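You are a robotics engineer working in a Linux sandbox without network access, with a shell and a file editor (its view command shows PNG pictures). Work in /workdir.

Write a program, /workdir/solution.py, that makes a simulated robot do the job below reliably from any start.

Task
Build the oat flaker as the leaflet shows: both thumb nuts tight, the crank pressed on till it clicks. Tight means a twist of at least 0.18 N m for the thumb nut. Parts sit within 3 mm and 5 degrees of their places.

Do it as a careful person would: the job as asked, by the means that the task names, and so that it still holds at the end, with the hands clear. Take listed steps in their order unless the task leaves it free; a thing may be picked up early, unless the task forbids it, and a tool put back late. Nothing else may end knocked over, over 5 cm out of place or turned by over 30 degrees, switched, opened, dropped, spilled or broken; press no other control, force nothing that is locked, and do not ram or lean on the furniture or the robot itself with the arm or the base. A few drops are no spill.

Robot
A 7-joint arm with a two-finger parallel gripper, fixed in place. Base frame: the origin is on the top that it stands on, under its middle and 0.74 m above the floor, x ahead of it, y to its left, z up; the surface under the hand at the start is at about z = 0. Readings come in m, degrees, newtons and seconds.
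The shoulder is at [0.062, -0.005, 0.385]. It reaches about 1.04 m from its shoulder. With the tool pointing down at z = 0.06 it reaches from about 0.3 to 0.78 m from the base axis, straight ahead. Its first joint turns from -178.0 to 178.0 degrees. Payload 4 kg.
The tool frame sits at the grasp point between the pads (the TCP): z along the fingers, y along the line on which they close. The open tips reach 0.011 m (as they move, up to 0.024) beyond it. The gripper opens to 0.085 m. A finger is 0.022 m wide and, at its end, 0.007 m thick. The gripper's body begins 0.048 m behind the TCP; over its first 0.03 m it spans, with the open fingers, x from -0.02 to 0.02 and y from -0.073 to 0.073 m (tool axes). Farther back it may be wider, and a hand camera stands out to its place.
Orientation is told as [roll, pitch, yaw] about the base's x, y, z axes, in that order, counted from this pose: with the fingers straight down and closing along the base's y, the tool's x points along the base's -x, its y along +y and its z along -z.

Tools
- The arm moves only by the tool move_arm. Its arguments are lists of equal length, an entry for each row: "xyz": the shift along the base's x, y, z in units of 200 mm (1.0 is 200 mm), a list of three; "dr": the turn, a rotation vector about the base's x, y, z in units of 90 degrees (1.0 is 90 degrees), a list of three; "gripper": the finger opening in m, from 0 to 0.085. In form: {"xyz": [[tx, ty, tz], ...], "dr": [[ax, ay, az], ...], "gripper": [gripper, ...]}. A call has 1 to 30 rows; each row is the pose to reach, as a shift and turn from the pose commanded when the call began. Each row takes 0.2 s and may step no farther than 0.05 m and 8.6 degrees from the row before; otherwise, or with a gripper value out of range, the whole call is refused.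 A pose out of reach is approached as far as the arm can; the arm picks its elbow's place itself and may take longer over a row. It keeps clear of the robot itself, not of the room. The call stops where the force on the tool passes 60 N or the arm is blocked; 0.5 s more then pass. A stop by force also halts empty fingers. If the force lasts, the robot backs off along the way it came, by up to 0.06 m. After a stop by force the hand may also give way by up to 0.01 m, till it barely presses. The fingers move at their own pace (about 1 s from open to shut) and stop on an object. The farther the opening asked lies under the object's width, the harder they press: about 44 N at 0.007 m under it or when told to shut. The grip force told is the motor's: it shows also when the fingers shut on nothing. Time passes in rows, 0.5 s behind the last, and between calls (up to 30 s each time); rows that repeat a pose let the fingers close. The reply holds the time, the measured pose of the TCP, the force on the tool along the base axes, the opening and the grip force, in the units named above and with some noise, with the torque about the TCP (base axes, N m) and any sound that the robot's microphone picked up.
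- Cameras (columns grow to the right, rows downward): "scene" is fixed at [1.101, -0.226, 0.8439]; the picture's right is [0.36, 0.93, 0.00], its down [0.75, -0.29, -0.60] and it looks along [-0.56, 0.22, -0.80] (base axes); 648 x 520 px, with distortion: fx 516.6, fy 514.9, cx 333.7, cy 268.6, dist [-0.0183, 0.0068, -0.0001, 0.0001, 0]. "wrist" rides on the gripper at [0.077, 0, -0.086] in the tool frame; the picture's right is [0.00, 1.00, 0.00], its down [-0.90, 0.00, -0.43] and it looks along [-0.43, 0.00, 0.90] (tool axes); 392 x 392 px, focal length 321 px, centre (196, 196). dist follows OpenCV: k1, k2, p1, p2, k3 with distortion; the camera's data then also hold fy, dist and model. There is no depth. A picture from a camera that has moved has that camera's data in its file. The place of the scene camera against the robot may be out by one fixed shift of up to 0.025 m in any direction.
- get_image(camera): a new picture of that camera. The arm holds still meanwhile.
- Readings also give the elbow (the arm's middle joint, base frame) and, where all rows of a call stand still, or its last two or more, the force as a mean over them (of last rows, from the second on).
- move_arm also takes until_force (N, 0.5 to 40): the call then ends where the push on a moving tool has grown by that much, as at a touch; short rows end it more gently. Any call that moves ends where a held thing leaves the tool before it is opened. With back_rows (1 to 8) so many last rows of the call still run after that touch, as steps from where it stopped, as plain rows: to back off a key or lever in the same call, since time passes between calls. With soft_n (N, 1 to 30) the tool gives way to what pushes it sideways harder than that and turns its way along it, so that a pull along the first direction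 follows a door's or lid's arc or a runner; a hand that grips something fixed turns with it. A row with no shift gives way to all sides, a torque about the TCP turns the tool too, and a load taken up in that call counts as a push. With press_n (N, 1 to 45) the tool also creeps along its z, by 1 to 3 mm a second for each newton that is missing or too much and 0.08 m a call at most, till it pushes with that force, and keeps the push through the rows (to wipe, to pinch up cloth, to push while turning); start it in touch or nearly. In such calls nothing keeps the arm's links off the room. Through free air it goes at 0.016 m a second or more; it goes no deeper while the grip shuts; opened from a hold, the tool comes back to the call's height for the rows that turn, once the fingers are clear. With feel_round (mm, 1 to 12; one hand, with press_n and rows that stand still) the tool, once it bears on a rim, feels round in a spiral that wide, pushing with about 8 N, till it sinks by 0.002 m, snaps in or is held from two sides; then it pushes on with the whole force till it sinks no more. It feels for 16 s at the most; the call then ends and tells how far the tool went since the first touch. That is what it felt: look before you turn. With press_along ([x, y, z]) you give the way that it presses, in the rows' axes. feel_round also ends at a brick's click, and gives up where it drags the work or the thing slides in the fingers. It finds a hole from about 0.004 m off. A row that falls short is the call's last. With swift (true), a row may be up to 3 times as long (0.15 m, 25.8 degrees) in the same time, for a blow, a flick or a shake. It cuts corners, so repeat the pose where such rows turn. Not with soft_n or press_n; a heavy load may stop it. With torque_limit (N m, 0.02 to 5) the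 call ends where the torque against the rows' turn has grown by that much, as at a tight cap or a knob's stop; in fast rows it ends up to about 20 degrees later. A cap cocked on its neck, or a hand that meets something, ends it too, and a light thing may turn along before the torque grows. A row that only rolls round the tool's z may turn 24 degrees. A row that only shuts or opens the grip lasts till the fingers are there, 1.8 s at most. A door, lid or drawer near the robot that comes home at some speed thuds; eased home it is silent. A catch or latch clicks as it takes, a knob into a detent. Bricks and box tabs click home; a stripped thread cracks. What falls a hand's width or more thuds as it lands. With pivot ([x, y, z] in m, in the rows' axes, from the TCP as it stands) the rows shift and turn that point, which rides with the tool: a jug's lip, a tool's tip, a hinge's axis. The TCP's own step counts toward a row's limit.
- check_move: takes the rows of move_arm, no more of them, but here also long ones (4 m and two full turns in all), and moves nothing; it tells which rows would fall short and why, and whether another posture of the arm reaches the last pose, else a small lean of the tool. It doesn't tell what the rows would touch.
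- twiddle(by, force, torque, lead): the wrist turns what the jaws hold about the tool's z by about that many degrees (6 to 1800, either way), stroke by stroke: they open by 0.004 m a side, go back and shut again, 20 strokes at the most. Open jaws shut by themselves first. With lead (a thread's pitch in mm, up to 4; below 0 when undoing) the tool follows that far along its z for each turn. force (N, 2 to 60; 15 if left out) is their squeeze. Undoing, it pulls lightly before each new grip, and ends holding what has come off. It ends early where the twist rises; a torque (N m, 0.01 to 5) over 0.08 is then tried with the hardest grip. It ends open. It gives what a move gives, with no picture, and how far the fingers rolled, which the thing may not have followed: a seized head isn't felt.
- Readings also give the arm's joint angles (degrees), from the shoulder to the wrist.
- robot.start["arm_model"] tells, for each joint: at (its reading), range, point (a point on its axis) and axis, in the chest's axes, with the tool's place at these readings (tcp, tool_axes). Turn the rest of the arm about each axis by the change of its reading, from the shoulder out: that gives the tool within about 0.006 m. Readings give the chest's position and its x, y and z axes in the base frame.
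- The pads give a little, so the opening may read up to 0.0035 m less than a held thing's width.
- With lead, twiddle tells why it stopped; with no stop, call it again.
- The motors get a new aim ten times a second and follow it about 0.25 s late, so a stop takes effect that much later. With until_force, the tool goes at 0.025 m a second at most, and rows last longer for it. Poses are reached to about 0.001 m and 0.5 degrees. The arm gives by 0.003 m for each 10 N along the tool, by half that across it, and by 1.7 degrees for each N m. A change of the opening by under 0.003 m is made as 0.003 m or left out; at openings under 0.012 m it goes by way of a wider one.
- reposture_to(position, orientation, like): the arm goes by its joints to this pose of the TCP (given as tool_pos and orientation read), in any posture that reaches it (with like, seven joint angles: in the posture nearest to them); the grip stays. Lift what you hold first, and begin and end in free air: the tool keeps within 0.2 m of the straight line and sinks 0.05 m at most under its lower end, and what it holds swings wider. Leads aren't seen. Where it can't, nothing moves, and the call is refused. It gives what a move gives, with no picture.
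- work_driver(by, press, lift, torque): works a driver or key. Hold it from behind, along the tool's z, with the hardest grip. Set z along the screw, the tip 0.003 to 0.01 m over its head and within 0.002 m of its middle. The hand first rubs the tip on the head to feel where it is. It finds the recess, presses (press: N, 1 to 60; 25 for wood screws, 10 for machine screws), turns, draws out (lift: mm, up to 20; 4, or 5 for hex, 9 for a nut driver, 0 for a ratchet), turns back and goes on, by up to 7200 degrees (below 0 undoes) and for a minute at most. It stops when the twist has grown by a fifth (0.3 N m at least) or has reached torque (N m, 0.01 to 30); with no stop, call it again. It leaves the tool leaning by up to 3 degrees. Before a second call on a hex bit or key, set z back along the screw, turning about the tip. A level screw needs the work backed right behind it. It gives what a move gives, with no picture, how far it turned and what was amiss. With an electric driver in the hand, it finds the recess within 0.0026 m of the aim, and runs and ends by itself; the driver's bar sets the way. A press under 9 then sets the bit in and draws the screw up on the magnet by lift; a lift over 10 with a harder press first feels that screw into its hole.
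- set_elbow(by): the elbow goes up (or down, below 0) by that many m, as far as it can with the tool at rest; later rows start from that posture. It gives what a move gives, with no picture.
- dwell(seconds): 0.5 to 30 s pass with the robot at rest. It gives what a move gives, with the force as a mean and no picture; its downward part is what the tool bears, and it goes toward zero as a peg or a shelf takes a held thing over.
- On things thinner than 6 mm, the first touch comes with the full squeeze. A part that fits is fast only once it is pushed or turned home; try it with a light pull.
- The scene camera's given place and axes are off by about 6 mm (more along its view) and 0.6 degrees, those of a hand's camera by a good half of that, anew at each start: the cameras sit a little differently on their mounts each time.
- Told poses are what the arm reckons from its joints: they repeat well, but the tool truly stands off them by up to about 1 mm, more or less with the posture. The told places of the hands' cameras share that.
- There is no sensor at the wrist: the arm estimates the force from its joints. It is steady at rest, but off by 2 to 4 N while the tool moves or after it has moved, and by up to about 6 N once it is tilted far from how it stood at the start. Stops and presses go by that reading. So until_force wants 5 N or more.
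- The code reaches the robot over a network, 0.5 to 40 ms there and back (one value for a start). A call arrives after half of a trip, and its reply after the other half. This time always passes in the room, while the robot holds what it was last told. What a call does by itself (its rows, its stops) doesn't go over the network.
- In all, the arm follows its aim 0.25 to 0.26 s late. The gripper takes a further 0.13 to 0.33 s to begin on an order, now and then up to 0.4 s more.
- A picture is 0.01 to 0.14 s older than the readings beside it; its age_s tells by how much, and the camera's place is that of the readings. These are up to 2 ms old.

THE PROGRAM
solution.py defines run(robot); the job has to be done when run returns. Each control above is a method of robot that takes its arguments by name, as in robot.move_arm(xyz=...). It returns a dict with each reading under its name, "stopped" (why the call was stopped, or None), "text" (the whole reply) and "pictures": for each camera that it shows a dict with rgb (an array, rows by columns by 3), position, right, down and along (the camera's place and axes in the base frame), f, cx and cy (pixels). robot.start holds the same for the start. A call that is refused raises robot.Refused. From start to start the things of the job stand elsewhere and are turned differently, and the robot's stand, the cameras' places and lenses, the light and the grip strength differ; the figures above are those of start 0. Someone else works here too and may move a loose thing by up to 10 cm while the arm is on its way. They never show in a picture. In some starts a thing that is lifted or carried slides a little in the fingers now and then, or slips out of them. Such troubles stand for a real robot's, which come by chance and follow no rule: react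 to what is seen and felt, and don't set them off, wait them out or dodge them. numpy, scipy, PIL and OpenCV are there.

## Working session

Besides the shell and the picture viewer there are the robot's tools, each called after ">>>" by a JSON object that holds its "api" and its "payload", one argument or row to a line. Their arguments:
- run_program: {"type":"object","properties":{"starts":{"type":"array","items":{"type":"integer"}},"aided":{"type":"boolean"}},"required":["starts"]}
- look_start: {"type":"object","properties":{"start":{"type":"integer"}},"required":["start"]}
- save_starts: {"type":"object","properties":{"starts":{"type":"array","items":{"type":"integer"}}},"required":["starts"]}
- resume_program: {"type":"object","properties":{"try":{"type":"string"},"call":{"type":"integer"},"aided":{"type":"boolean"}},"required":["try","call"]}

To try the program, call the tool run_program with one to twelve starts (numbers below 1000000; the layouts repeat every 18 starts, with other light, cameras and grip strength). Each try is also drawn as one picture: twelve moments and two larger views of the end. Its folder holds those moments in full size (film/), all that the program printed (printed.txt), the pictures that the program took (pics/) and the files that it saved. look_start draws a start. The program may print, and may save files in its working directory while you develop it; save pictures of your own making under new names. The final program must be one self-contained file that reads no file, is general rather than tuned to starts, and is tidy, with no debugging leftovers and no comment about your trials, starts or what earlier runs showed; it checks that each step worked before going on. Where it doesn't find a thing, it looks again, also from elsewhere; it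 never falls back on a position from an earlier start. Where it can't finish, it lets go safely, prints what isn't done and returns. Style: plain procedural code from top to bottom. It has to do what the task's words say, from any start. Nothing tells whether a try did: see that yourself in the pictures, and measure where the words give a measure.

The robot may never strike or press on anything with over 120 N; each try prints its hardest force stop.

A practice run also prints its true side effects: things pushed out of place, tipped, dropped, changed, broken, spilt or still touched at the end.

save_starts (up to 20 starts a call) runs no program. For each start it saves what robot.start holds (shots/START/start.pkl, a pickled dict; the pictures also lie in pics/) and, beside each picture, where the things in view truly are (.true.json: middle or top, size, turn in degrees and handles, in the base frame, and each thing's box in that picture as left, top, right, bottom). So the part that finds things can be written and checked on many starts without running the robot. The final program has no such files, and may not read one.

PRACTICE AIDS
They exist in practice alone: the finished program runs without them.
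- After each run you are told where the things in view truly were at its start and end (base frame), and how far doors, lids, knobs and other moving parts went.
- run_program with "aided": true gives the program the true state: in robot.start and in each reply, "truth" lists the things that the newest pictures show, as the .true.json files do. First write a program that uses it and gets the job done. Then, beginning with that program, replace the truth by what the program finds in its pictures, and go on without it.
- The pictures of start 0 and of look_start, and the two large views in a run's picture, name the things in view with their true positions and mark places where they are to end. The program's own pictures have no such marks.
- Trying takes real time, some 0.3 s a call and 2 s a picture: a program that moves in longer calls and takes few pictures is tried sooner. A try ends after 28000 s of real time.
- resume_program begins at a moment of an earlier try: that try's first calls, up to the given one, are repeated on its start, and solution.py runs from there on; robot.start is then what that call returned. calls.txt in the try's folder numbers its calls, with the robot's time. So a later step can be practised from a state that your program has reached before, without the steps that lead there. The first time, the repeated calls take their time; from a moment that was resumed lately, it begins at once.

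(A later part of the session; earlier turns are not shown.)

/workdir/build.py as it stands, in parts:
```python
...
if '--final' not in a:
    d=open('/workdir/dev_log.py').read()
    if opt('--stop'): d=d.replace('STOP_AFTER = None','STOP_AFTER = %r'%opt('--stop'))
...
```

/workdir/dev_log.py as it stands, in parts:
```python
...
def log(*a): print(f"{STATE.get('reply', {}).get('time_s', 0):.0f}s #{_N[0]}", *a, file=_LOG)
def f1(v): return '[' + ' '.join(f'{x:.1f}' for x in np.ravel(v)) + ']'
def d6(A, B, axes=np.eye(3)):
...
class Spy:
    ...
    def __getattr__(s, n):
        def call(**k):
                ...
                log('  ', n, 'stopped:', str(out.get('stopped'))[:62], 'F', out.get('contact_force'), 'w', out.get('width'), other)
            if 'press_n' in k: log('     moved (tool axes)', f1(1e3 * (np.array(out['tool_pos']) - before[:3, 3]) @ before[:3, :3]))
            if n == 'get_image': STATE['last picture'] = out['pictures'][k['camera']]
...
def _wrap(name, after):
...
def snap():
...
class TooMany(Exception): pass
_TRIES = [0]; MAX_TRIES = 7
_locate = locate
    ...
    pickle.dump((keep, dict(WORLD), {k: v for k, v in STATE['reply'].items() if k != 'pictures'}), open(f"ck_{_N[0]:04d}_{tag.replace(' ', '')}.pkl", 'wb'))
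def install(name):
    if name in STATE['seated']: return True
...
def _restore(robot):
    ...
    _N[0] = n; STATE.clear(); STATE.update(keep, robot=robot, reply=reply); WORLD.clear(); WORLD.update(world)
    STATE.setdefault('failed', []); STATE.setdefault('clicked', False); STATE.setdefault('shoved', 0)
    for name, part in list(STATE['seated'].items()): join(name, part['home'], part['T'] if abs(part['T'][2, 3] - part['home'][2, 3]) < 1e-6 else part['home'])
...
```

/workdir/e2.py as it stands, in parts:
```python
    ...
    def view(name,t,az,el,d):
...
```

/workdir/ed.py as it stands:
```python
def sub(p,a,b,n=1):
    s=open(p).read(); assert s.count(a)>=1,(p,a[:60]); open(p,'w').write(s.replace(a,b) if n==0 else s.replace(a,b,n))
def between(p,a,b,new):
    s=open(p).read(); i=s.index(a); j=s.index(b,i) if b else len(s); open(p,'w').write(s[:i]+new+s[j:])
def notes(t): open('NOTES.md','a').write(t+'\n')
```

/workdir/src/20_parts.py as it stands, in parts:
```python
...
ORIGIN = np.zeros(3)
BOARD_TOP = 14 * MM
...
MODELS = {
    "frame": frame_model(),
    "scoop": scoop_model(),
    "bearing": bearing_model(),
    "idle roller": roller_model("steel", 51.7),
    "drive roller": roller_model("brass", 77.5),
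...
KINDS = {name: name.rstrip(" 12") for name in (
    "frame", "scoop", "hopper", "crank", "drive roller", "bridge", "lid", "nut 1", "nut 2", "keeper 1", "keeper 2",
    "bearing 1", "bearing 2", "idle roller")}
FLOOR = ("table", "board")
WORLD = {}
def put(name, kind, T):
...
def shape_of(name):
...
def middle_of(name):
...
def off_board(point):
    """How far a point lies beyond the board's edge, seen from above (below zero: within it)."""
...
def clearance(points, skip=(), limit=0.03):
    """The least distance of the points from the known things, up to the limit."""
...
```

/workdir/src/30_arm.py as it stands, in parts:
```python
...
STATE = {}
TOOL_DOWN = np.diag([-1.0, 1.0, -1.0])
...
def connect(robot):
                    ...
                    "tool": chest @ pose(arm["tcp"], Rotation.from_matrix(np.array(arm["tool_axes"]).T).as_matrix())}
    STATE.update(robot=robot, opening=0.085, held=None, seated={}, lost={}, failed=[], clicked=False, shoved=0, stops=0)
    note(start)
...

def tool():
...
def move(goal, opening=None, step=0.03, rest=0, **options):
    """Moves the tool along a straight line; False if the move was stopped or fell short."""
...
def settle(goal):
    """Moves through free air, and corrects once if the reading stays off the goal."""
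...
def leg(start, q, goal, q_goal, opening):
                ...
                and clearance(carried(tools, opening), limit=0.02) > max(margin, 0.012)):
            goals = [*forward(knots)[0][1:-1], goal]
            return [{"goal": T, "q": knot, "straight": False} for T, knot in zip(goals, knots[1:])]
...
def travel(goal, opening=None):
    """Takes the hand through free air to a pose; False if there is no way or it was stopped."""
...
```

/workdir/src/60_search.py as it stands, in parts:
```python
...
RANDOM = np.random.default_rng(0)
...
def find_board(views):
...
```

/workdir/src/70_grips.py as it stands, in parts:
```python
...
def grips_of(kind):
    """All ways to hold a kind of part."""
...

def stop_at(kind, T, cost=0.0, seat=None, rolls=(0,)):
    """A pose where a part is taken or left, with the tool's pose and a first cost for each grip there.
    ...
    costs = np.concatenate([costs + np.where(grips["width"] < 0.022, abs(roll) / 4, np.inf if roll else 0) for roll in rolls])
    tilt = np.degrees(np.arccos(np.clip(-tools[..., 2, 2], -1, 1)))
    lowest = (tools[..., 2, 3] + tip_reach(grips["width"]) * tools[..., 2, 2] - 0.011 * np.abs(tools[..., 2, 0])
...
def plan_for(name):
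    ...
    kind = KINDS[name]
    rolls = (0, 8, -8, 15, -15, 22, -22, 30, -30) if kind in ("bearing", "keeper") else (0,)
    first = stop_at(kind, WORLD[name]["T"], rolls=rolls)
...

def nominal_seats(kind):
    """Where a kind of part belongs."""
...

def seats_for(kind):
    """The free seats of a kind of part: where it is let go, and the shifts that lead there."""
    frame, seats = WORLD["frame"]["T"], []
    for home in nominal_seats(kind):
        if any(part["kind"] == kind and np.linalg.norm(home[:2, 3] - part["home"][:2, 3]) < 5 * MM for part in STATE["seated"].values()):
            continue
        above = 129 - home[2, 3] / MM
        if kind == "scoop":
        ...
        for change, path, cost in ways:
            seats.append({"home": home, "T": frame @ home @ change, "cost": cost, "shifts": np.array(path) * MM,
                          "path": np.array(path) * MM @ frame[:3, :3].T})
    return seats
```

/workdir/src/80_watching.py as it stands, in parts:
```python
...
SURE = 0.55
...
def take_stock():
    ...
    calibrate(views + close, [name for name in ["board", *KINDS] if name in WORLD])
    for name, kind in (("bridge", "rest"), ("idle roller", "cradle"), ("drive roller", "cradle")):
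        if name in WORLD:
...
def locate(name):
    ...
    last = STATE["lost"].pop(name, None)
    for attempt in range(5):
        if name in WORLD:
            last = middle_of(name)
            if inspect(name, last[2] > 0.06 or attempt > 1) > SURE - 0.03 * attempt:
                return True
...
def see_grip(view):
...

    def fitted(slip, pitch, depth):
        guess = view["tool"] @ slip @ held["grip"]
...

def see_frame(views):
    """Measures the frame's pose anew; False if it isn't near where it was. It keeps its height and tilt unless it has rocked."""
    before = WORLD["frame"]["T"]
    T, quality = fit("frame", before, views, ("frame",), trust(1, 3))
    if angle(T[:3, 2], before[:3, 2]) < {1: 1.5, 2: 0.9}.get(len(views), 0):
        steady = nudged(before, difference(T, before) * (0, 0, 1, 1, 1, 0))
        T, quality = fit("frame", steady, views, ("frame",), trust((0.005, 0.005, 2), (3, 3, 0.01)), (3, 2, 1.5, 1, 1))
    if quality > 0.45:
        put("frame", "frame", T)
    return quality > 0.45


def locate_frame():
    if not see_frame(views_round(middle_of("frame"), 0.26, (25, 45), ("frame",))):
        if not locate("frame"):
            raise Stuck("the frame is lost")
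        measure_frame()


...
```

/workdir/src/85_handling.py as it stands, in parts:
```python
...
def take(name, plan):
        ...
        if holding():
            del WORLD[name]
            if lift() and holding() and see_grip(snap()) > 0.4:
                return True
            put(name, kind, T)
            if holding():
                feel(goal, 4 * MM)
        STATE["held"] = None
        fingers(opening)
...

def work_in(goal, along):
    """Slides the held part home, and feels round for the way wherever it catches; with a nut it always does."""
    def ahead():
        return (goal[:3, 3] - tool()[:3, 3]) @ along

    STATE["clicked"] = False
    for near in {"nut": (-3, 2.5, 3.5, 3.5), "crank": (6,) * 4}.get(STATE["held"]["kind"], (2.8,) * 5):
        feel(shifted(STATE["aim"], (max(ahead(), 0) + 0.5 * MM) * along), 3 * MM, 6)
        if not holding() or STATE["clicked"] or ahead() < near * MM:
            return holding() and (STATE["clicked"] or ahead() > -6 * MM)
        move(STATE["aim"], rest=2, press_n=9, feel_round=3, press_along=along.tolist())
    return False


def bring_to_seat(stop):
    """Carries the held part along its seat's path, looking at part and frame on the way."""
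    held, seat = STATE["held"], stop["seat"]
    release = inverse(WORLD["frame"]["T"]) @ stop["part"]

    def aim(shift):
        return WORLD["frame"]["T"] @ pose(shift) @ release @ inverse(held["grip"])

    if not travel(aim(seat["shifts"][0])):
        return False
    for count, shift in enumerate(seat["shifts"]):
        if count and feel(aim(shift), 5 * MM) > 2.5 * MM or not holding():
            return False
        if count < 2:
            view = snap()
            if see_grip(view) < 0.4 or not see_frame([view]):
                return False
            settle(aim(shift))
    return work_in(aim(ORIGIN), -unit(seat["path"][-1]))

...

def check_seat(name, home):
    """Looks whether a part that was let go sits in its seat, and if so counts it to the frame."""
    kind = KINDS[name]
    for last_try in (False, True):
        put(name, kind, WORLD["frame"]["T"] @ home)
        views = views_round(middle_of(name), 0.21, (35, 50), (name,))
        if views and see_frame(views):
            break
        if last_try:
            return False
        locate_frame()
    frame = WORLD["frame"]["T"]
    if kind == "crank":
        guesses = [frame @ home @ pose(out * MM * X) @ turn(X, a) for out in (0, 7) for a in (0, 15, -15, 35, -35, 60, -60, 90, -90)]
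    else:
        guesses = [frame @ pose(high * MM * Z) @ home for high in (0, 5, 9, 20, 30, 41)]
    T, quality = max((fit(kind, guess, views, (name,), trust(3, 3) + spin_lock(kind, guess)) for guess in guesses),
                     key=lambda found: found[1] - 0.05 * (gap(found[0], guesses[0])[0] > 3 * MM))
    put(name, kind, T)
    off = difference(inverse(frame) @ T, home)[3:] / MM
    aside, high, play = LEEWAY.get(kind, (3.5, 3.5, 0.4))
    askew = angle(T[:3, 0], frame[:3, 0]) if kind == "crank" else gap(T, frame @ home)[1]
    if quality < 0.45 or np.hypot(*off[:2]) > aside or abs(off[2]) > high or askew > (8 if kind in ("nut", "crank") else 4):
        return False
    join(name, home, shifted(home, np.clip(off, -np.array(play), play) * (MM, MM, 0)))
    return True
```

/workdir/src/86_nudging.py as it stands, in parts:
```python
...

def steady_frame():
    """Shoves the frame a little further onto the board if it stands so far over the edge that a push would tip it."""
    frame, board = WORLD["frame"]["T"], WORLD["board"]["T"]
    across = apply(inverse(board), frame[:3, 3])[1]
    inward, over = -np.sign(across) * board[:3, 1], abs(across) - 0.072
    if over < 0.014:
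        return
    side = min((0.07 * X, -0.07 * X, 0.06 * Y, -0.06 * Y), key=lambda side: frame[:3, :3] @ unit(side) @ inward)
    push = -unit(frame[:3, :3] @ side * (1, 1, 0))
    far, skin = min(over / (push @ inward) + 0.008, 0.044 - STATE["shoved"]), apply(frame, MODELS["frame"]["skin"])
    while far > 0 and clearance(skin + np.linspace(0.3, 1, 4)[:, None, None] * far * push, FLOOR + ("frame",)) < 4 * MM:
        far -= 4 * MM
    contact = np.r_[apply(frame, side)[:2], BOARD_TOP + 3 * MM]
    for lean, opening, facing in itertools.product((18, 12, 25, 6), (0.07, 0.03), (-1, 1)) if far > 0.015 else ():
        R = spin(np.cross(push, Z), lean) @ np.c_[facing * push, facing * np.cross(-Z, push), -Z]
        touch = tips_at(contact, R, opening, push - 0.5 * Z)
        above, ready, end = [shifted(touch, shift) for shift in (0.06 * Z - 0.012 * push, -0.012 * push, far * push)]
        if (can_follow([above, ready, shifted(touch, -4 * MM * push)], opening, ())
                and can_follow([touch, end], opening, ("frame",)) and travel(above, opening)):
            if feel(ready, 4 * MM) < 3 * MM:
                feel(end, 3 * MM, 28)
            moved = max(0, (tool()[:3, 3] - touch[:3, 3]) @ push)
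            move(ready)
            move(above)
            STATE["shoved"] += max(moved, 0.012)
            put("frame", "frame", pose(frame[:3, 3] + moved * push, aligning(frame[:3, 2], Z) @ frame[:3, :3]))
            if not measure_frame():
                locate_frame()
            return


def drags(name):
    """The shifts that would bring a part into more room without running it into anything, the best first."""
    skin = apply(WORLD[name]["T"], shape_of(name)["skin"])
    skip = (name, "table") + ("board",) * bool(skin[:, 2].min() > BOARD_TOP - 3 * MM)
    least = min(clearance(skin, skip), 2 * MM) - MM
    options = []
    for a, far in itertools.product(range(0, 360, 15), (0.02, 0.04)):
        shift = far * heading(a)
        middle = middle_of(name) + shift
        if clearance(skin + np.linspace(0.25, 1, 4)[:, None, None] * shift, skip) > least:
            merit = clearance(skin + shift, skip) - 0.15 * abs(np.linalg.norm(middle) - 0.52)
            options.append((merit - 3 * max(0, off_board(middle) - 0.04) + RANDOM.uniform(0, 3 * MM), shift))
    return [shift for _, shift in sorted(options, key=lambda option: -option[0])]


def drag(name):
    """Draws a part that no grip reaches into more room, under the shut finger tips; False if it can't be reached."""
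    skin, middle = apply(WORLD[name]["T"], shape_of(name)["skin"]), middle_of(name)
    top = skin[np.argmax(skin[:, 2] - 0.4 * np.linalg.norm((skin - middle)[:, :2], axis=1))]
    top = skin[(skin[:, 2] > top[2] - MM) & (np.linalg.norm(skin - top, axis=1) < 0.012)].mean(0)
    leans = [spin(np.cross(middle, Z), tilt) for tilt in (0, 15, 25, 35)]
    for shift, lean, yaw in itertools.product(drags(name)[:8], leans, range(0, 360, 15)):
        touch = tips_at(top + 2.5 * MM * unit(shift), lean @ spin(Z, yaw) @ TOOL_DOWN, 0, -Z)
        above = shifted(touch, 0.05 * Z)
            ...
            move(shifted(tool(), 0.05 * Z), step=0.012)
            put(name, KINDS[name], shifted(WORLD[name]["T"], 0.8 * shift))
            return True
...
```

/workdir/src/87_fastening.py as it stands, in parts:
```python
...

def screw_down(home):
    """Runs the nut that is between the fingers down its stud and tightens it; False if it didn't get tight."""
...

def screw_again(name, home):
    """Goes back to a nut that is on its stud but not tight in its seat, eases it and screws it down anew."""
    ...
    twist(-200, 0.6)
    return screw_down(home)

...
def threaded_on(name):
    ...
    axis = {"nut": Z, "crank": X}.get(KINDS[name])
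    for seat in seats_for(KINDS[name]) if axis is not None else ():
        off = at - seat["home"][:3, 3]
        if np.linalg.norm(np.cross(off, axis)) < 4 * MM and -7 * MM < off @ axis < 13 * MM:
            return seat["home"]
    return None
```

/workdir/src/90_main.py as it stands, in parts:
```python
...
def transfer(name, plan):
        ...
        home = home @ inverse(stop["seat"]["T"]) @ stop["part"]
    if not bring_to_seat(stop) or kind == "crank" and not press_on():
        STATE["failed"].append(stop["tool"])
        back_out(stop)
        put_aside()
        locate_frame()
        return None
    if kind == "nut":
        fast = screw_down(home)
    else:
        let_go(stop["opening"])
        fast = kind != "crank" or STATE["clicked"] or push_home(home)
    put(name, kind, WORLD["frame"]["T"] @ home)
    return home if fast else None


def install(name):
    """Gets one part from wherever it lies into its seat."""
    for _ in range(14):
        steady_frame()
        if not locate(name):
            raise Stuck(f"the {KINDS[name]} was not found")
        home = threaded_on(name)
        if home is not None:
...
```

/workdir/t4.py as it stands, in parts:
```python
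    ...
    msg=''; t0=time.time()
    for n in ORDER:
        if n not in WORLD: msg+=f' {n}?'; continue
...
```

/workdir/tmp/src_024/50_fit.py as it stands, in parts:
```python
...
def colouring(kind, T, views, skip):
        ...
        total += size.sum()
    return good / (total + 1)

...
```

```bash
cd /workdir && cp -r src tmp/src_025 && python - <<'E'
from ed import *
# --- fit: neutral colouring when nothing of the colour can be seen
sub('src/50_fit.py','    return good / (total + 1)','    return (good + 0.4) / (total + 1)')
# --- no rolled grips
between('src/70_grips.py','def stop_at(','    tilt = np.degrees','''def stop_at(kind, T, cost=0.0, seat=None):
    """A pose where a part is taken or left, with the tool's pose and a first cost for each grip there."""
    grips = grips_of(kind)
    tools = (T @ np.array(symmetries(kind)))[:, None] @ grips["G"]
    costs = np.full(tools.shape[:2], cost, float)
''')
between('src/70_grips.py','    rolls = (0, 8','    goals = [','''    first = stop_at(kind, WORLD[name]["T"])
''')
# --- see_grip
between('src/80_watching.py','    def fitted(slip','    slid = ','''    def shown(T):
        return outline(shape, T, view, (id(shape),))[1].sum()

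    def fitted(slip, turns, depth):
        guess = view["tool"] @ slip @ held["grip"]
        lever = apply(view["tool"], held["centre"]) - guess[:3, 3]
        prior = trust(turns, (3, 0.3, depth), axes, lever) + spin_lock(held["kind"], guess)
        T, quality = fit(held["kind"], guess, [view], (id(shape),), prior, (4, 3, 2, 2, 1.5, 1.5, 1, 1))
        return T, quality * min(1, 1.1 * np.sqrt(shown(T) / expected))

    expected = shown(view["tool"] @ held["grip"])
    if expected < 25:
        return 0.5
    (T, quality), free = fitted(pose(), 0.15, 0.03), fitted(pose(), (0.15, 6, 0.15), 3)
    for x, z, pitch in ((0, 0, 0), (0, 0, 9), (0, 0, -9), (0, 5, 0), (5, 0, 0), (-5, 0, 0), (0, -4, 0), (0, 9, 0),
                        (0, 0, 20), (0, 0, -20), (0, 0, 35), (0, 0, -35)):
        if max(quality, free[1]) > 0.72:
            break
        other = fitted(pose(np.array((x, 0, z)) * MM) @ pads @ turn(Y, pitch) @ inverse(pads), (2, 6, 1), 3)
        if other[1] > max(quality, free[1], 0.55) + 0.08:
            free = other
''')
# --- see_frame, follow_board
between('src/80_watching.py','def see_frame(views)','def locate_frame','''def see_frame(views):
    """Measures the frame's pose anew; False if it isn't near where it was. It keeps its height and tilt unless it has rocked."""
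    before = WORLD["frame"]["T"]
    T, quality = fit("frame", before, views, ("frame",), trust(1, 3))
    for far, count in ((0.006, 6), (0.012, 12), (0.018, 16)):
        for a in np.arange(count) * 360 / count if quality < 0.7 else ():
            other = fit("frame", shifted(before, far * heading(a)), views, ("frame",), trust((1, 1, 2), 3))
            if other[1] > quality + 0.06:
                T, quality = other
    if angle(T[:3, 2], before[:3, 2]) < {1: 1.5, 2: 0.9}.get(len(views), 0):
        steady = nudged(before, difference(T, before) * (0, 0, 1, 1, 1, 0))
        T, quality = fit("frame", steady, views, ("frame",), trust((0.005, 0.005, 2), (3, 3, 0.01)), (3, 2, 1.5, 1, 1))
    if quality > 0.5:
        put("frame", "frame", T)
    return quality > 0.5


''')
open('src/80_watching.py','a').write('''

def follow_board():
    """Where the frame has moved, the board may have slid along, with all that lies on it."""
    if gap(WORLD["frame"]["T"], STATE["frame at survey"])[0] < 0.01:
        return
    before, STATE["frame at survey"] = WORLD["board"]["T"], WORLD["frame"]["T"]
    riding = [name for name in WORLD if name not in (*FLOOR, "frame", "room") and off_board(middle_of(name)) < 0]
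    find_board(survey(16))
    for name in riding:
        WORLD[name]["T"] = WORLD["board"]["T"] @ inverse(before) @ WORLD[name]["T"]
''')
sub('src/80_watching.py','''    for name, kind in (("bridge", "rest")''','''    STATE["frame at start"] = STATE["frame at survey"] = WORLD["frame"]["T"]
    for name, kind in (("bridge", "rest")''')
sub('src/30_arm.py','clicked=False, shoved=0, stops=0','clicked=False, shoves=0, stops=0')
# --- work_in
between('src/85_handling.py','def work_in(','def bring_to_seat','''def work_in(goal, along):
    """Slides the held part to its goal, and feels round for the way wherever it catches; with a nut it always does.

    Feeling round may leave the hand astray, so the part is set straight after it, and turned a little if it stays caught."""
    held, stalls = STATE["held"], 0

    def off():
        return (tool() @ held["grip"] - goal)[:3, 3]

    STATE["clicked"] = False
    for near in {"nut": (-3, 2.5, 3.5, 3.5), "crank": (6,) * 4, "keeper": (6,) * 7}.get(held["kind"], (2.8,) * 6):
        feel(shifted(STATE["aim"], (max(-off() @ along, 0) + 0.5 * MM) * along), 3 * MM, 6)
        caught_at = off() @ along
        if not holding() or STATE["clicked"] or caught_at > -near * MM:
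            return holding() and (STATE["clicked"] or caught_at < 6 * MM)
        if move(STATE["aim"], rest=2, press_n=9, feel_round=3, press_along=along.tolist()):
            feel(shifted(STATE["aim"], -3 * MM * along), MM, 2)
        if not holding() or STATE["clicked"]:
            return holding()
        see_grip(snap())
        stalls = stalls + 1 if off() @ along < min(caught_at + 2 * MM, -near * MM, -2.5 * MM) else 0
        aside = off() - (off() @ along) * along
        excess = unit(aside) * max(0, np.linalg.norm(aside) - 2.5 * MM)
        wiggle = spin(along, 1.3 * ((stalls + 1) // 2) * (-1) ** stalls)
        straight = pose(goal[:3, 3] + off() - excess, wiggle @ goal[:3, :3]) @ inverse(held["grip"])
        if gap(straight, tool())[1] > 10:
            return False
        if gap(straight, tool())[0] > MM or gap(straight, tool())[1] > 0.7:
            feel(straight, 2 * MM, 12)
    return False


''')
sub('src/85_handling.py','''    return work_in(aim(ORIGIN), -unit(seat["path"][-1]))''','''    if held["kind"] == "keeper":
        release = shifted(release, (seat["home"] - inverse(planned) @ seat["T"])[:3, 3])
    return work_in(WORLD["frame"]["T"] @ release, -unit(seat["path"][-1]))''')
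sub('src/85_handling.py','''    if held["kind"] == "keeper":
        release = shifted(release, (seat["home"] - inverse(planned) @ seat["T"])[:3, 3])
    return work_in(WORLD["frame"]["T"] @ release, -unit(seat["path"][-1]))''','''    return work_in(WORLD["frame"]["T"] @ shifted(release, -seat["spare"] * Z), -unit(seat["path"][-1]))''')
sub('src/70_grips.py','''"shifts": np.array(path) * MM,
                          "path": np.array(path) * MM @ frame[:3, :3].T})''','''"shifts": np.array(path) * MM,
                          "path": np.array(path) * MM @ frame[:3, :3].T, "spare": change[2, 3] * (kind == "keeper")})''')
sub('src/70_grips.py','''"""The free seats of a kind of part: where it is let go, and the shifts that lead there."""''','''"""The free seats of a kind of part: where it is let go, and the shifts that lead there.

    A keeper is taken on down by the spare height, until it sits or the finger tips touch the rollers."""''')
# --- check_seat
between('src/85_handling.py','def check_seat(',None,'''def check_seat(name, home):
    """Looks, twice if in doubt, whether a part that was let go sits in its seat, and if so counts it to the frame."""
    kind = KINDS[name]
    aside, high, play = LEEWAY.get(kind, (3.5, 3.5, 0.4))
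    for slants in ((35, 50), (20, 40, 55)):
        put(name, kind, WORLD["frame"]["T"] @ home)
        views = views_round(middle_of(name), 0.21, slants, (name,))
        if not (views and see_frame(views)):
            locate_frame()
            continue
        frame = WORLD["frame"]["T"]
        if kind == "crank":
            guesses = [frame @ home @ pose(out * MM * X) @ turn(X, a)
                       for out in (0, 7) for a in (0, 15, -15, 35, -35, 60, -60, 90, -90)]
        else:
            guesses = [frame @ pose(above * MM * Z) @ home for above in (0, 5, 9, 20, 30, 41)]
        T, quality = max((fit(kind, guess, views, (name,), trust(3, 3) + spin_lock(kind, guess)) for guess in guesses),
                         key=lambda found: found[1] - 0.05 * (gap(found[0], guesses[0])[0] > 3 * MM))
        put(name, kind, T)
        off = difference(inverse(frame) @ T, home)[3:] / MM
        askew = angle(T[:3, 0], frame[:3, 0]) if kind == "crank" else gap(T, frame @ home)[1]
        misfit = max(np.hypot(*off[:2]) / aside, abs(off[2]) / high, askew / (8 if kind in ("nut", "crank") else 4))
        if quality > 0.45 and misfit < 1:
            join(name, home, shifted(home, np.clip(off, -np.array(play), play) * (MM, MM, 0)))
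            return True
        if quality > 0.6 and misfit > 1.7:
            break
    return False
''')
# --- shove
between('src/86_nudging.py','def steady_frame','def drags(','''def steady_frame():
    """Shoves the frame a little further onto the board if it stands so far over the edge that a push would tip it.

    That is done only while it is light, for with the rollers in it would take the board along."""
    frame, board = WORLD["frame"]["T"], WORLD["board"]["T"]
    across = apply(inverse(board), frame[:3, 3])[1]
    if abs(across) < 0.086 or len(STATE["seated"]) > 3 or STATE["shoves"] > 2:
        return
    inward = -np.sign(across) * board[:3, 1]
    side = min((0.07 * X, -0.07 * X, 0.06 * Y, -0.06 * Y), key=lambda side: frame[:3, :3] @ unit(side) @ inward)
    push, skin = -unit(frame[:3, :3] @ side * (1, 1, 0)), apply(frame, MODELS["frame"]["skin"])
    far = min((abs(across) - 0.056) / (push @ inward), 0.039 - gap(frame, STATE["frame at start"])[0])
    while far > 0 and clearance(skin + np.linspace(0.3, 1, 4)[:, None, None] * far * push, FLOOR + ("frame",)) < 4 * MM:
        far -= 4 * MM
    for high, lean, opening, facing in itertools.product((3, 5), (18, 12, 25, 6), (0.07, 0.03), (-1, 1)) if far > 0.015 else ():
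        R = spin(np.cross(push, Z), lean) @ np.c_[facing * push, facing * np.cross(-Z, push), -Z]
        touch = tips_at(np.r_[apply(frame, side)[:2], BOARD_TOP + high * MM], R, opening, push - 0.5 * Z)
        above, ready, end = [shifted(touch, shift) for shift in (0.06 * Z - 0.012 * push, -0.012 * push, far * push)]
        if (can_follow([above, ready, shifted(touch, -4 * MM * push)], opening, ())
                and can_follow([touch, end], opening, ("frame",)) and travel(above, opening)):
            for _ in range(3 if feel(ready, 4 * MM) < 3 * MM else 0):
                if feel(end, 3 * MM, 22) < 4 * MM or STATE["reply"].get("stopped"):
                    break
            moved = max(0, (tool()[:3, 3] - touch[:3, 3]) @ push)
            move(ready)
            move(above)
            STATE["shoves"] += 1
            put("frame", "frame", pose(frame[:3, 3] + moved * push, aligning(frame[:3, 2], Z) @ frame[:3, :3]))
            if not measure_frame():
                locate_frame()
            return


''')
between('src/86_nudging.py','def drags(','def drag(','''def drags(name):
    """The shifts that would bring a part into more room or nearer without running it into anything, the best first.

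    They keep away from the ends of the table and from its edge opposite the leaflet."""
    skin = apply(WORLD[name]["T"], shape_of(name)["skin"])
    skip = (name, "table") + ("board",) * bool(skin[:, 2].min() > BOARD_TOP - 3 * MM)
    least = min(clearance(skin, skip), 2 * MM) - MM
    back = inverse(WORLD["board"]["T"])
    leaflet_side = np.sign(apply(back, middle_of("leaflet"))[1])
    options = []
    for a, far in itertools.product(range(0, 360, 15), (0.02, 0.04, 0.08, 0.12)):
        shift = far * heading(a)
        middle = middle_of(name) + shift
        if clearance(skin + np.arange(0.005, far + MM, 0.005)[:, None, None] * heading(a), skip) > least:
            u, v, _ = apply(back, middle)
            reach = np.linalg.norm((middle - STATE["arm"]["point"][1])[:2])
            merit = clearance(skin + shift, skip) - 0.03 * far - max(0, reach - 0.68, 0.3 - reach)
            merit -= 3 * max(0, abs(u) - 0.47, -leaflet_side * v - 0.16, leaflet_side * v - 0.24)
            options.append((merit + RANDOM.uniform(0, 3 * MM), shift))
    return [shift for _, shift in sorted(options, key=lambda option: -option[0])]


''')
sub('src/86_nudging.py','drags(name)[:8]','drags(name)[:10]')
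sub('src/86_nudging.py','0.8 * shift','0.9 * shift')
# --- screwing
between('src/87_fastening.py','def screw_down(','def screw_again','''def screw_down(name, home):
    """Runs the nut that is between the fingers down its stud and tightens it; False if it didn't get tight.

    The strokes may drag the frame along, so the hand is centred on the stud anew between them."""
    STATE["held"], turned = None, 0

    def strokes(by, torque):
        nonlocal turned
        rolled, rose = twist(by, torque)
        turned += rolled
        height = max(0, THREAD_START - turned / 360 * PITCH * MM)
        put(name, "nut", WORLD["frame"]["T"] @ shifted(home, height * Z))
        see_frame([snap()])
        settle(round_nut(home, height, tool()[:3, :3]))
        return rolled, rose

    for by in (120, 360, 600, 600, 600, 540, 360):
        rolled, rose = strokes(by, 0.24)
        if rose or rolled < by / 2:
            break
    tight = (rose or rolled > 0) and any(strokes(40, torque)[1] for torque in (0.34, 0.26, 0.21, 0.19))
    move(tool() @ pose(-BACK_OFF * Z), step=0.012)
    return tight


''')
sub('src/87_fastening.py','    return screw_down(home)','    return screw_down(name, home)')
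between('src/90_main.py','    if not bring_to_seat(stop)','def install','''    if not bring_to_seat(stop) or kind == "crank" and not press_on():
        STATE["failed"].append(stop["tool"])
        lost_at_seat = not holding() and gap(stop["tool"], tool())[0] < 0.07
        back_out(stop)
        put_aside()
        locate_frame()
        if not lost_at_seat:
            return None
        fast = kind not in ("nut", "crank")
    elif kind == "nut":
        fast = screw_down(name, home)
    else:
        let_go(stop["opening"])
        fast = kind != "crank" or STATE["clicked"] or push_home(home)
    put(name, kind, WORLD["frame"]["T"] @ home)
    if not fast:
        locate_frame()
        put(name, kind, WORLD["frame"]["T"] @ home)
    return home if fast else None


''')
sub('src/90_main.py','        steady_frame()\n','        steady_frame()\n        follow_board()\n')
# --- look into the seats when a part is nowhere else
sub('src/80_watching.py','''    for attempt in range(5):
        if name in WORLD:''','''    for attempt in range(5):
        for seat in seats_for(KINDS[name])[::-1] if attempt == 2 and name != "frame" else ():
            pass
        if name in WORLD:''')
sub('src/80_watching.py','''        for seat in seats_for(KINDS[name])[::-1] if attempt == 2 and name != "frame" else ():
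            pass
''','')
sub('src/80_watching.py','''            del WORLD[name]
        if attempt == 0 and last is not None:''','''            del WORLD[name]
        for home in free_homes(KINDS[name]) if attempt == 1 and name != "frame" else ():
            put(name, KINDS[name], WORLD["frame"]["T"] @ home)
            if inspect(name, True) > SURE + 0.05:
                return True
            del WORLD[name]
        if attempt == 0 and last is not None:''')
between('src/70_grips.py','def nominal_seats','def seats_for','''def free_homes(kind):
    """Where a kind of part belongs and none of its kind sits yet."""
    places = {"scoop": [(0, -6, 15.5)], "bearing": [(-42, 0, 71.2), (42, 0, 71.2)], "idle roller": [(0, 15.5, 87.3)],
              "drive roller": [(0, -15.5, 87.3)], "keeper": [(-42, 0, 92.2), (42, 0, 92.2)], "bridge": [(0, 0, 104.2)],
              "nut": [(-42, 0, 112.2), (42, 0, 112.2)], "hopper": [(0, 0, 105.2)], "lid": [(0, 0, 165.2)],
              "crank": [(63, -15.5, 87.3)]}
    taken = [part["home"][:2, 3] / MM for part in STATE["seated"].values() if part["kind"] == kind]
    return [pose(np.array(place) * MM) for place in places[kind] if all(np.linalg.norm(at - place[:2]) > 5 for at in taken)]


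''')
sub('src/70_grips.py','''    for home in nominal_seats(kind):
        if any(part["kind"] == kind and np.linalg.norm(home[:2, 3] - part["home"][:2, 3]) < 5 * MM for part in STATE["seated"].values()):
            continue
''','''    for home in free_homes(kind):
''')
sub('src/87_fastening.py','''    for seat in seats_for(KINDS[name]) if axis is not None else ():
        off = at - seat["home"][:3, 3]''','''    for home in free_homes(KINDS[name]) if axis is not None else ():
        off = at - home[:3, 3]''')
sub('src/87_fastening.py','return seat["home"]','return home')
sub('dev_log.py',"f1(1e3 * (np.array(out['tool_pos']) - before[:3, 3]) @ before[:3, :3]))","d6(pose(out['tool_pos'], Rotation.from_euler('xyz', out['orientation'], degrees=True).as_matrix() @ TOOL_DOWN), before, before[:3, :3]))")
sub('dev_log.py',"if 'press_n' in k: log(","if 'press_n' in k or n == 'twiddle': log(")
sub('dev_log.py',"STATE.setdefault('shoved', 0)","STATE.setdefault('shoves', 0); STATE.setdefault('stops', 0); STATE.setdefault('frame at start', WORLD['frame']['T']); STATE.setdefault('frame at survey', WORLD['frame']['T'])")
sub('dev_log.py',"MAX_TRIES = 7","MAX_TRIES = 10")
open('dev_log.py','a').write('''_wrap('find_board', lambda r, c, vs: STATE.get('stocked') and log('  board', d6(WORLD['board']['T'], c['W']['board'])))
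''')
notes("implemented all 025 fixes (no rolls, drags longer, shove heights/repeat, see_frame multi-start, follow_board, work_in straighten, screw_down tracking, lost_at_seat); backup tmp/src_025")
E
grep -n "nominal_seats\|shoved" -r src *.py | grep -v "^solution\|^t[0-9]\|^e[0-9]"; sed -i 's/for n in ORDER:/for n in ORDER:/' t4.py; bash both.sh t4.py
```

```text
hopper 52 0.0s; scoop 288 0.2s; crank 648 0.2s; drive roller 20 0.1s; bridge 126 0.1s; lid 78 0.1s; nut 180 0.0s; keeper 828 0.2s; bearing 810 0.3s; idle roller 20 0.0s; 
0 29s  sco10x2[2,15,15] bea17x2[21,45,45] bea5[16,1,0] idl3[30,5,5] dri7[64,3,0] kee8[16,3,15] kee8[16,15,15] bri4[48,1,0] nut4[25,3,0] nut8x2[25,15,15] hop7[58,11,45] lid4[22,15,15] cra12[20,15,21](8s)
2 24s  sco11x2[58,29,30] bea7[16,1,3] bea5[16,1,3] idl4[30,14,5] dri7[30,3,49] kee7[16,3,3] kee7[16,1,3] bri4[48,1,3] nut7x2[25,11,15] nut4[25,2,3] hop4[58,1,3] lid4[22,17,16] cra16x2[20,15,15](8s)
4 26s  sco5[2,6,2] bea5[16,1,2] bea5[16,1,2] idl3[30,0,2] dri7[64,13,2] kee7[16,3,2] kee7[16,0,2] bri4[48,1,2] nut4[25,5,2] nut4[25,1,2] hop4[58,2,2] lid5[22,26,29] cra16x2[20,15,15](11s)
6 16s  sco5[2,2,2] bea5[16,1,2] bea5[16,0,2] idl3[30,1,2] dri7[30,13,55] **keeper 1 NONE r=0.86** kee10[16,15,15] bri4[48,0,2] nut4[25,4,2] nut11x2[25,30,60] hop4[58,1,2] lid4[22,1,2] cra16x2[20,15,15]
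8 28s  sco5[2,3,0] bea5[16,1,0] bea7[16,30,30] idl4[30,6,0] dri7[30,1,60] kee7[16,1,0] kee7[16,2,0] bri7[48,15,15] nut8x2[25,9,15] nut4[25,3,0] hop4[58,1,0] lid4[22,20,15] cra18x2[20,7,7](13s)
10 26s  sco10x2[2,27,30] bea5[16,1,0] bea11x2[16,1,0] idl3[30,10,5] dri7[64,5,0] kee8[16,3,0] kee7[16,1,0] bri4[48,1,0] nut4[25,4,0] nut11x2[25,31,60] hop4[58,1,0] lid4[22,13,15] cra14[20,30,30]
12 25s  sco11x2[2,29,30] bea18x2[21,30,60] bea9[16,45,45] idl3[30,9,0] dri7[30,3,55] kee7[16,1,0] kee7[16,1,0] bri4[48,0,0] nut4[25,1,0] nut4[25,2,0] hop4[58,1,0] lid4[22,0,0] cra16x2[20,15,15](8s)
14 26s  sco9x2[58,13,15] bea5[16,0,0] bea5[16,11,0] idl3[30,0,5] dri7[64,15,0] kee7[16,1,0] kee8[16,16,0] bri4[48,1,0] nut4[25,6,0] nut4[25,1,0] hop4[58,1,0] lid4[22,1,0] cra15x2[20,15,15](10s)
16 27s  sco11x2[2,28,30] bea5[16,1,2] bea5[16,0,2] idl3[30,10,5] dri7[64,1,2] kee7[16,2,2] kee8[16,1,2] bri4[48,1,2] nut4[25,3,2] nut29x4[25,45,45] hop4[58,1,2] lid4[22,2,2] cra16x2[20,15,15](10s)
1 27s  sco5[2,2,0] bea6[16,15,0] bea5[16,0,0] idl4[30,10,5] dri6[30,1,55] kee7[16,4,0] kee7[16,1,0] bri5[48,15,15] nut4[25,2,0] nut4[25,4,0] hop4[58,1,0] lid4[22,1,0] cra15x2[20,7,7](11s)
3 30s  sco5[2,1,0] bea17x2[21,45,45] bea5[16,0,0] idl4[30,4,5] dri7[64,9,0] kee7[16,1,0] kee8[16,0,0] bri4[48,0,0] nut4[25,1,0] nut15x3[25,0,0] hop4[58,0,0] lid5[22,26,30] cra16x2[20,15,15](11s)
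5 24s  sco5[2,3,0] bea6[16,1,15] bea5[16,0,0] idl4[30,1,5] dri7[64,2,0] kee7[16,15,0] **keeper 2 NONE r=0.85** bri4[48,1,0] nut4[25,2,0] nut16x3[25,10,0] hop4[58,0,0] lid4[22,2,0] cra15x2[20,7,7](9s)
7 22s  sco5[2,3,0] bea5[16,2,0] bea5[16,1,0] idl4[30,2,5] dri7[30,12,55] kee7[16,2,0] kee7[16,2,0] bri4[48,0,0] nut7x2[25,7,15] nut12x2[25,30,60] hop4[58,1,0] lid5[22,28,30] cra15x2[20,15,15]
9 22s  sco5[2,4,0] bea5[16,6,0] bea5[16,2,0] idl4[30,5,5] dri7[64,2,0] kee7[16,5,0] kee7[16,0,0] bri5[48,15,15] nut7x2[25,11,15] nut4[25,8,0] hop4[58,2,0] lid4[22,15,15] cra15x2[20,7,7](10s)
11 20s  sco11x2[2,27,30] bea6[16,15,15] bea5[16,1,0] idl3[30,5,5] dri7[30,5,60] kee7[16,0,0] kee8[16,14,15] bri4[48,0,0] nut4[25,4,0] nut17x3[25,21,15] hop4[58,0,0] lid5[22,19,30] cra11[20,15,21]
13 19s  sco10x2[2,15,15] bea5[16,0,0] bea5[16,0,0] idl3[30,5,5] dri7[64,2,0] kee8[16,15,15] **keeper 2 NONE r=0.70** bri4[48,1,0] nut10x2[25,21,60] nut11x2[25,30,60] hop4[58,0,0] lid4[22,1,0] cra12[20,15,21]
15 22s  sco5[2,3,0] bea5[16,1,0] bea5[16,0,0] idl4[30,1,5] dri7[64,3,0] kee7[16,1,0] kee10[16,16,15] bri4[48,1,0] nut4[25,5,0] nut4[25,4,0] hop4[58,1,0] lid4[22,2,0] cra15x2[20,7,7](10s)
17 32s  sco11x2[2,27,30] bea5[16,2,0] bea10[16,15,15] idl3[30,15,0] dri7[30,9,55] kee7[16,3,0] kee7[16,0,0] bri4[48,1,0] nut4[25,6,0] nut8x2[25,13,15] hop4[58,1,0] lid5[22,29,30] cra16[20,15,7](11s)
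```

```bash
cd /workdir && ls && wc -l src/*
```

```text
both.sh
build.py
dev.py
dev_collect.py
dev_log.py
e1.py
e2.py
e3.py
e4.py
e5.py
e6.py
e7.py
e8.py
ed.py
kin.py
lg.sh
lib0.py
measure.py
mk.sh
mkgrips.py
mkset.py
pics
runs
shots
solution.py
src
start0
t1.py
t10.py
t11.py
t12.py
t13.py
t14.py
t15.py
t16.py
t17.py
t18.py
t19.py
t2.py
t20.py
t21.py
t22.py
t23.py
t24.py
t25.py
t26.py
t27.py
t28.py
t29.py
t3.py
t30.py
t31.py
t4.py
t5.py
t6.py
t7.py
t8.py
t9.py
tl.py
tmp
   220 src/10_geometry.py
   182 src/20_parts.py
   279 src/30_arm.py
   173 src/40_camera.py
   145 src/50_fit.py
   250 src/60_search.py
   316 src/70_grips.py
   198 src/80_watching.py
   186 src/85_handling.py
    92 src/86_nudging.py
   108 src/87_fastening.py
    77 src/90_main.py
  2226 total
ed.py: sub/between/notes helpers for patching. mkgrips.py RUNS -> tmp/grips.pkl, t25.py = see_grip test
which_way_round widened (t26.py 0|1 n|b tests it; t27.py overlays)
which_way_round now edges only (met + explained): right on all on-edge cases
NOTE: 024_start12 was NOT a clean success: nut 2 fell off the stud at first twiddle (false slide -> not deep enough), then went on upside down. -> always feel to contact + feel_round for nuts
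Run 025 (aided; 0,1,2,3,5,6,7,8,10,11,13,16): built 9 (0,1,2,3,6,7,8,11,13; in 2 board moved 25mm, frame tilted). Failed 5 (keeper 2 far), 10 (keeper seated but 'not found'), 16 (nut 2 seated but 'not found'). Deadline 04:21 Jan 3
025 findings: rolled grips do NOT self-straighten (15deg: stays skewed in pads, 22deg: far finger misses keeper) -> drag far parts nearer instead
025: start 16: frame+board dragged ~20mm during nut 2 (feel_round tipped frame, twiddle off-centre) -> track frame between twiddles, locate_frame after failures, resurvey board when frame moved. start 2: late shove (loaded frame) slid the board -> shove only early. start 10: keeper fell into seat -> check seats when lost over frame
025 more: keeper accepted while still on pin tops (release 5.5+near 2.8) -> go to true seat; restore orientation after feel_round; arm lateral stiffness ~1N/mm; frame has 2mm feet (tilts when 2 feet are off board); see_frame good q>=.62, bad up to .65 -> multi-start; scoop false slide in 025_7 #41; crank grip q low in 025_2 #580,#637
implemented all 025 fixes (no rolls, drags longer, shove heights/repeat, see_frame multi-start, follow_board, work_in straighten, screw_down tracking, lost_at_seat); backup tmp/src_025
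```

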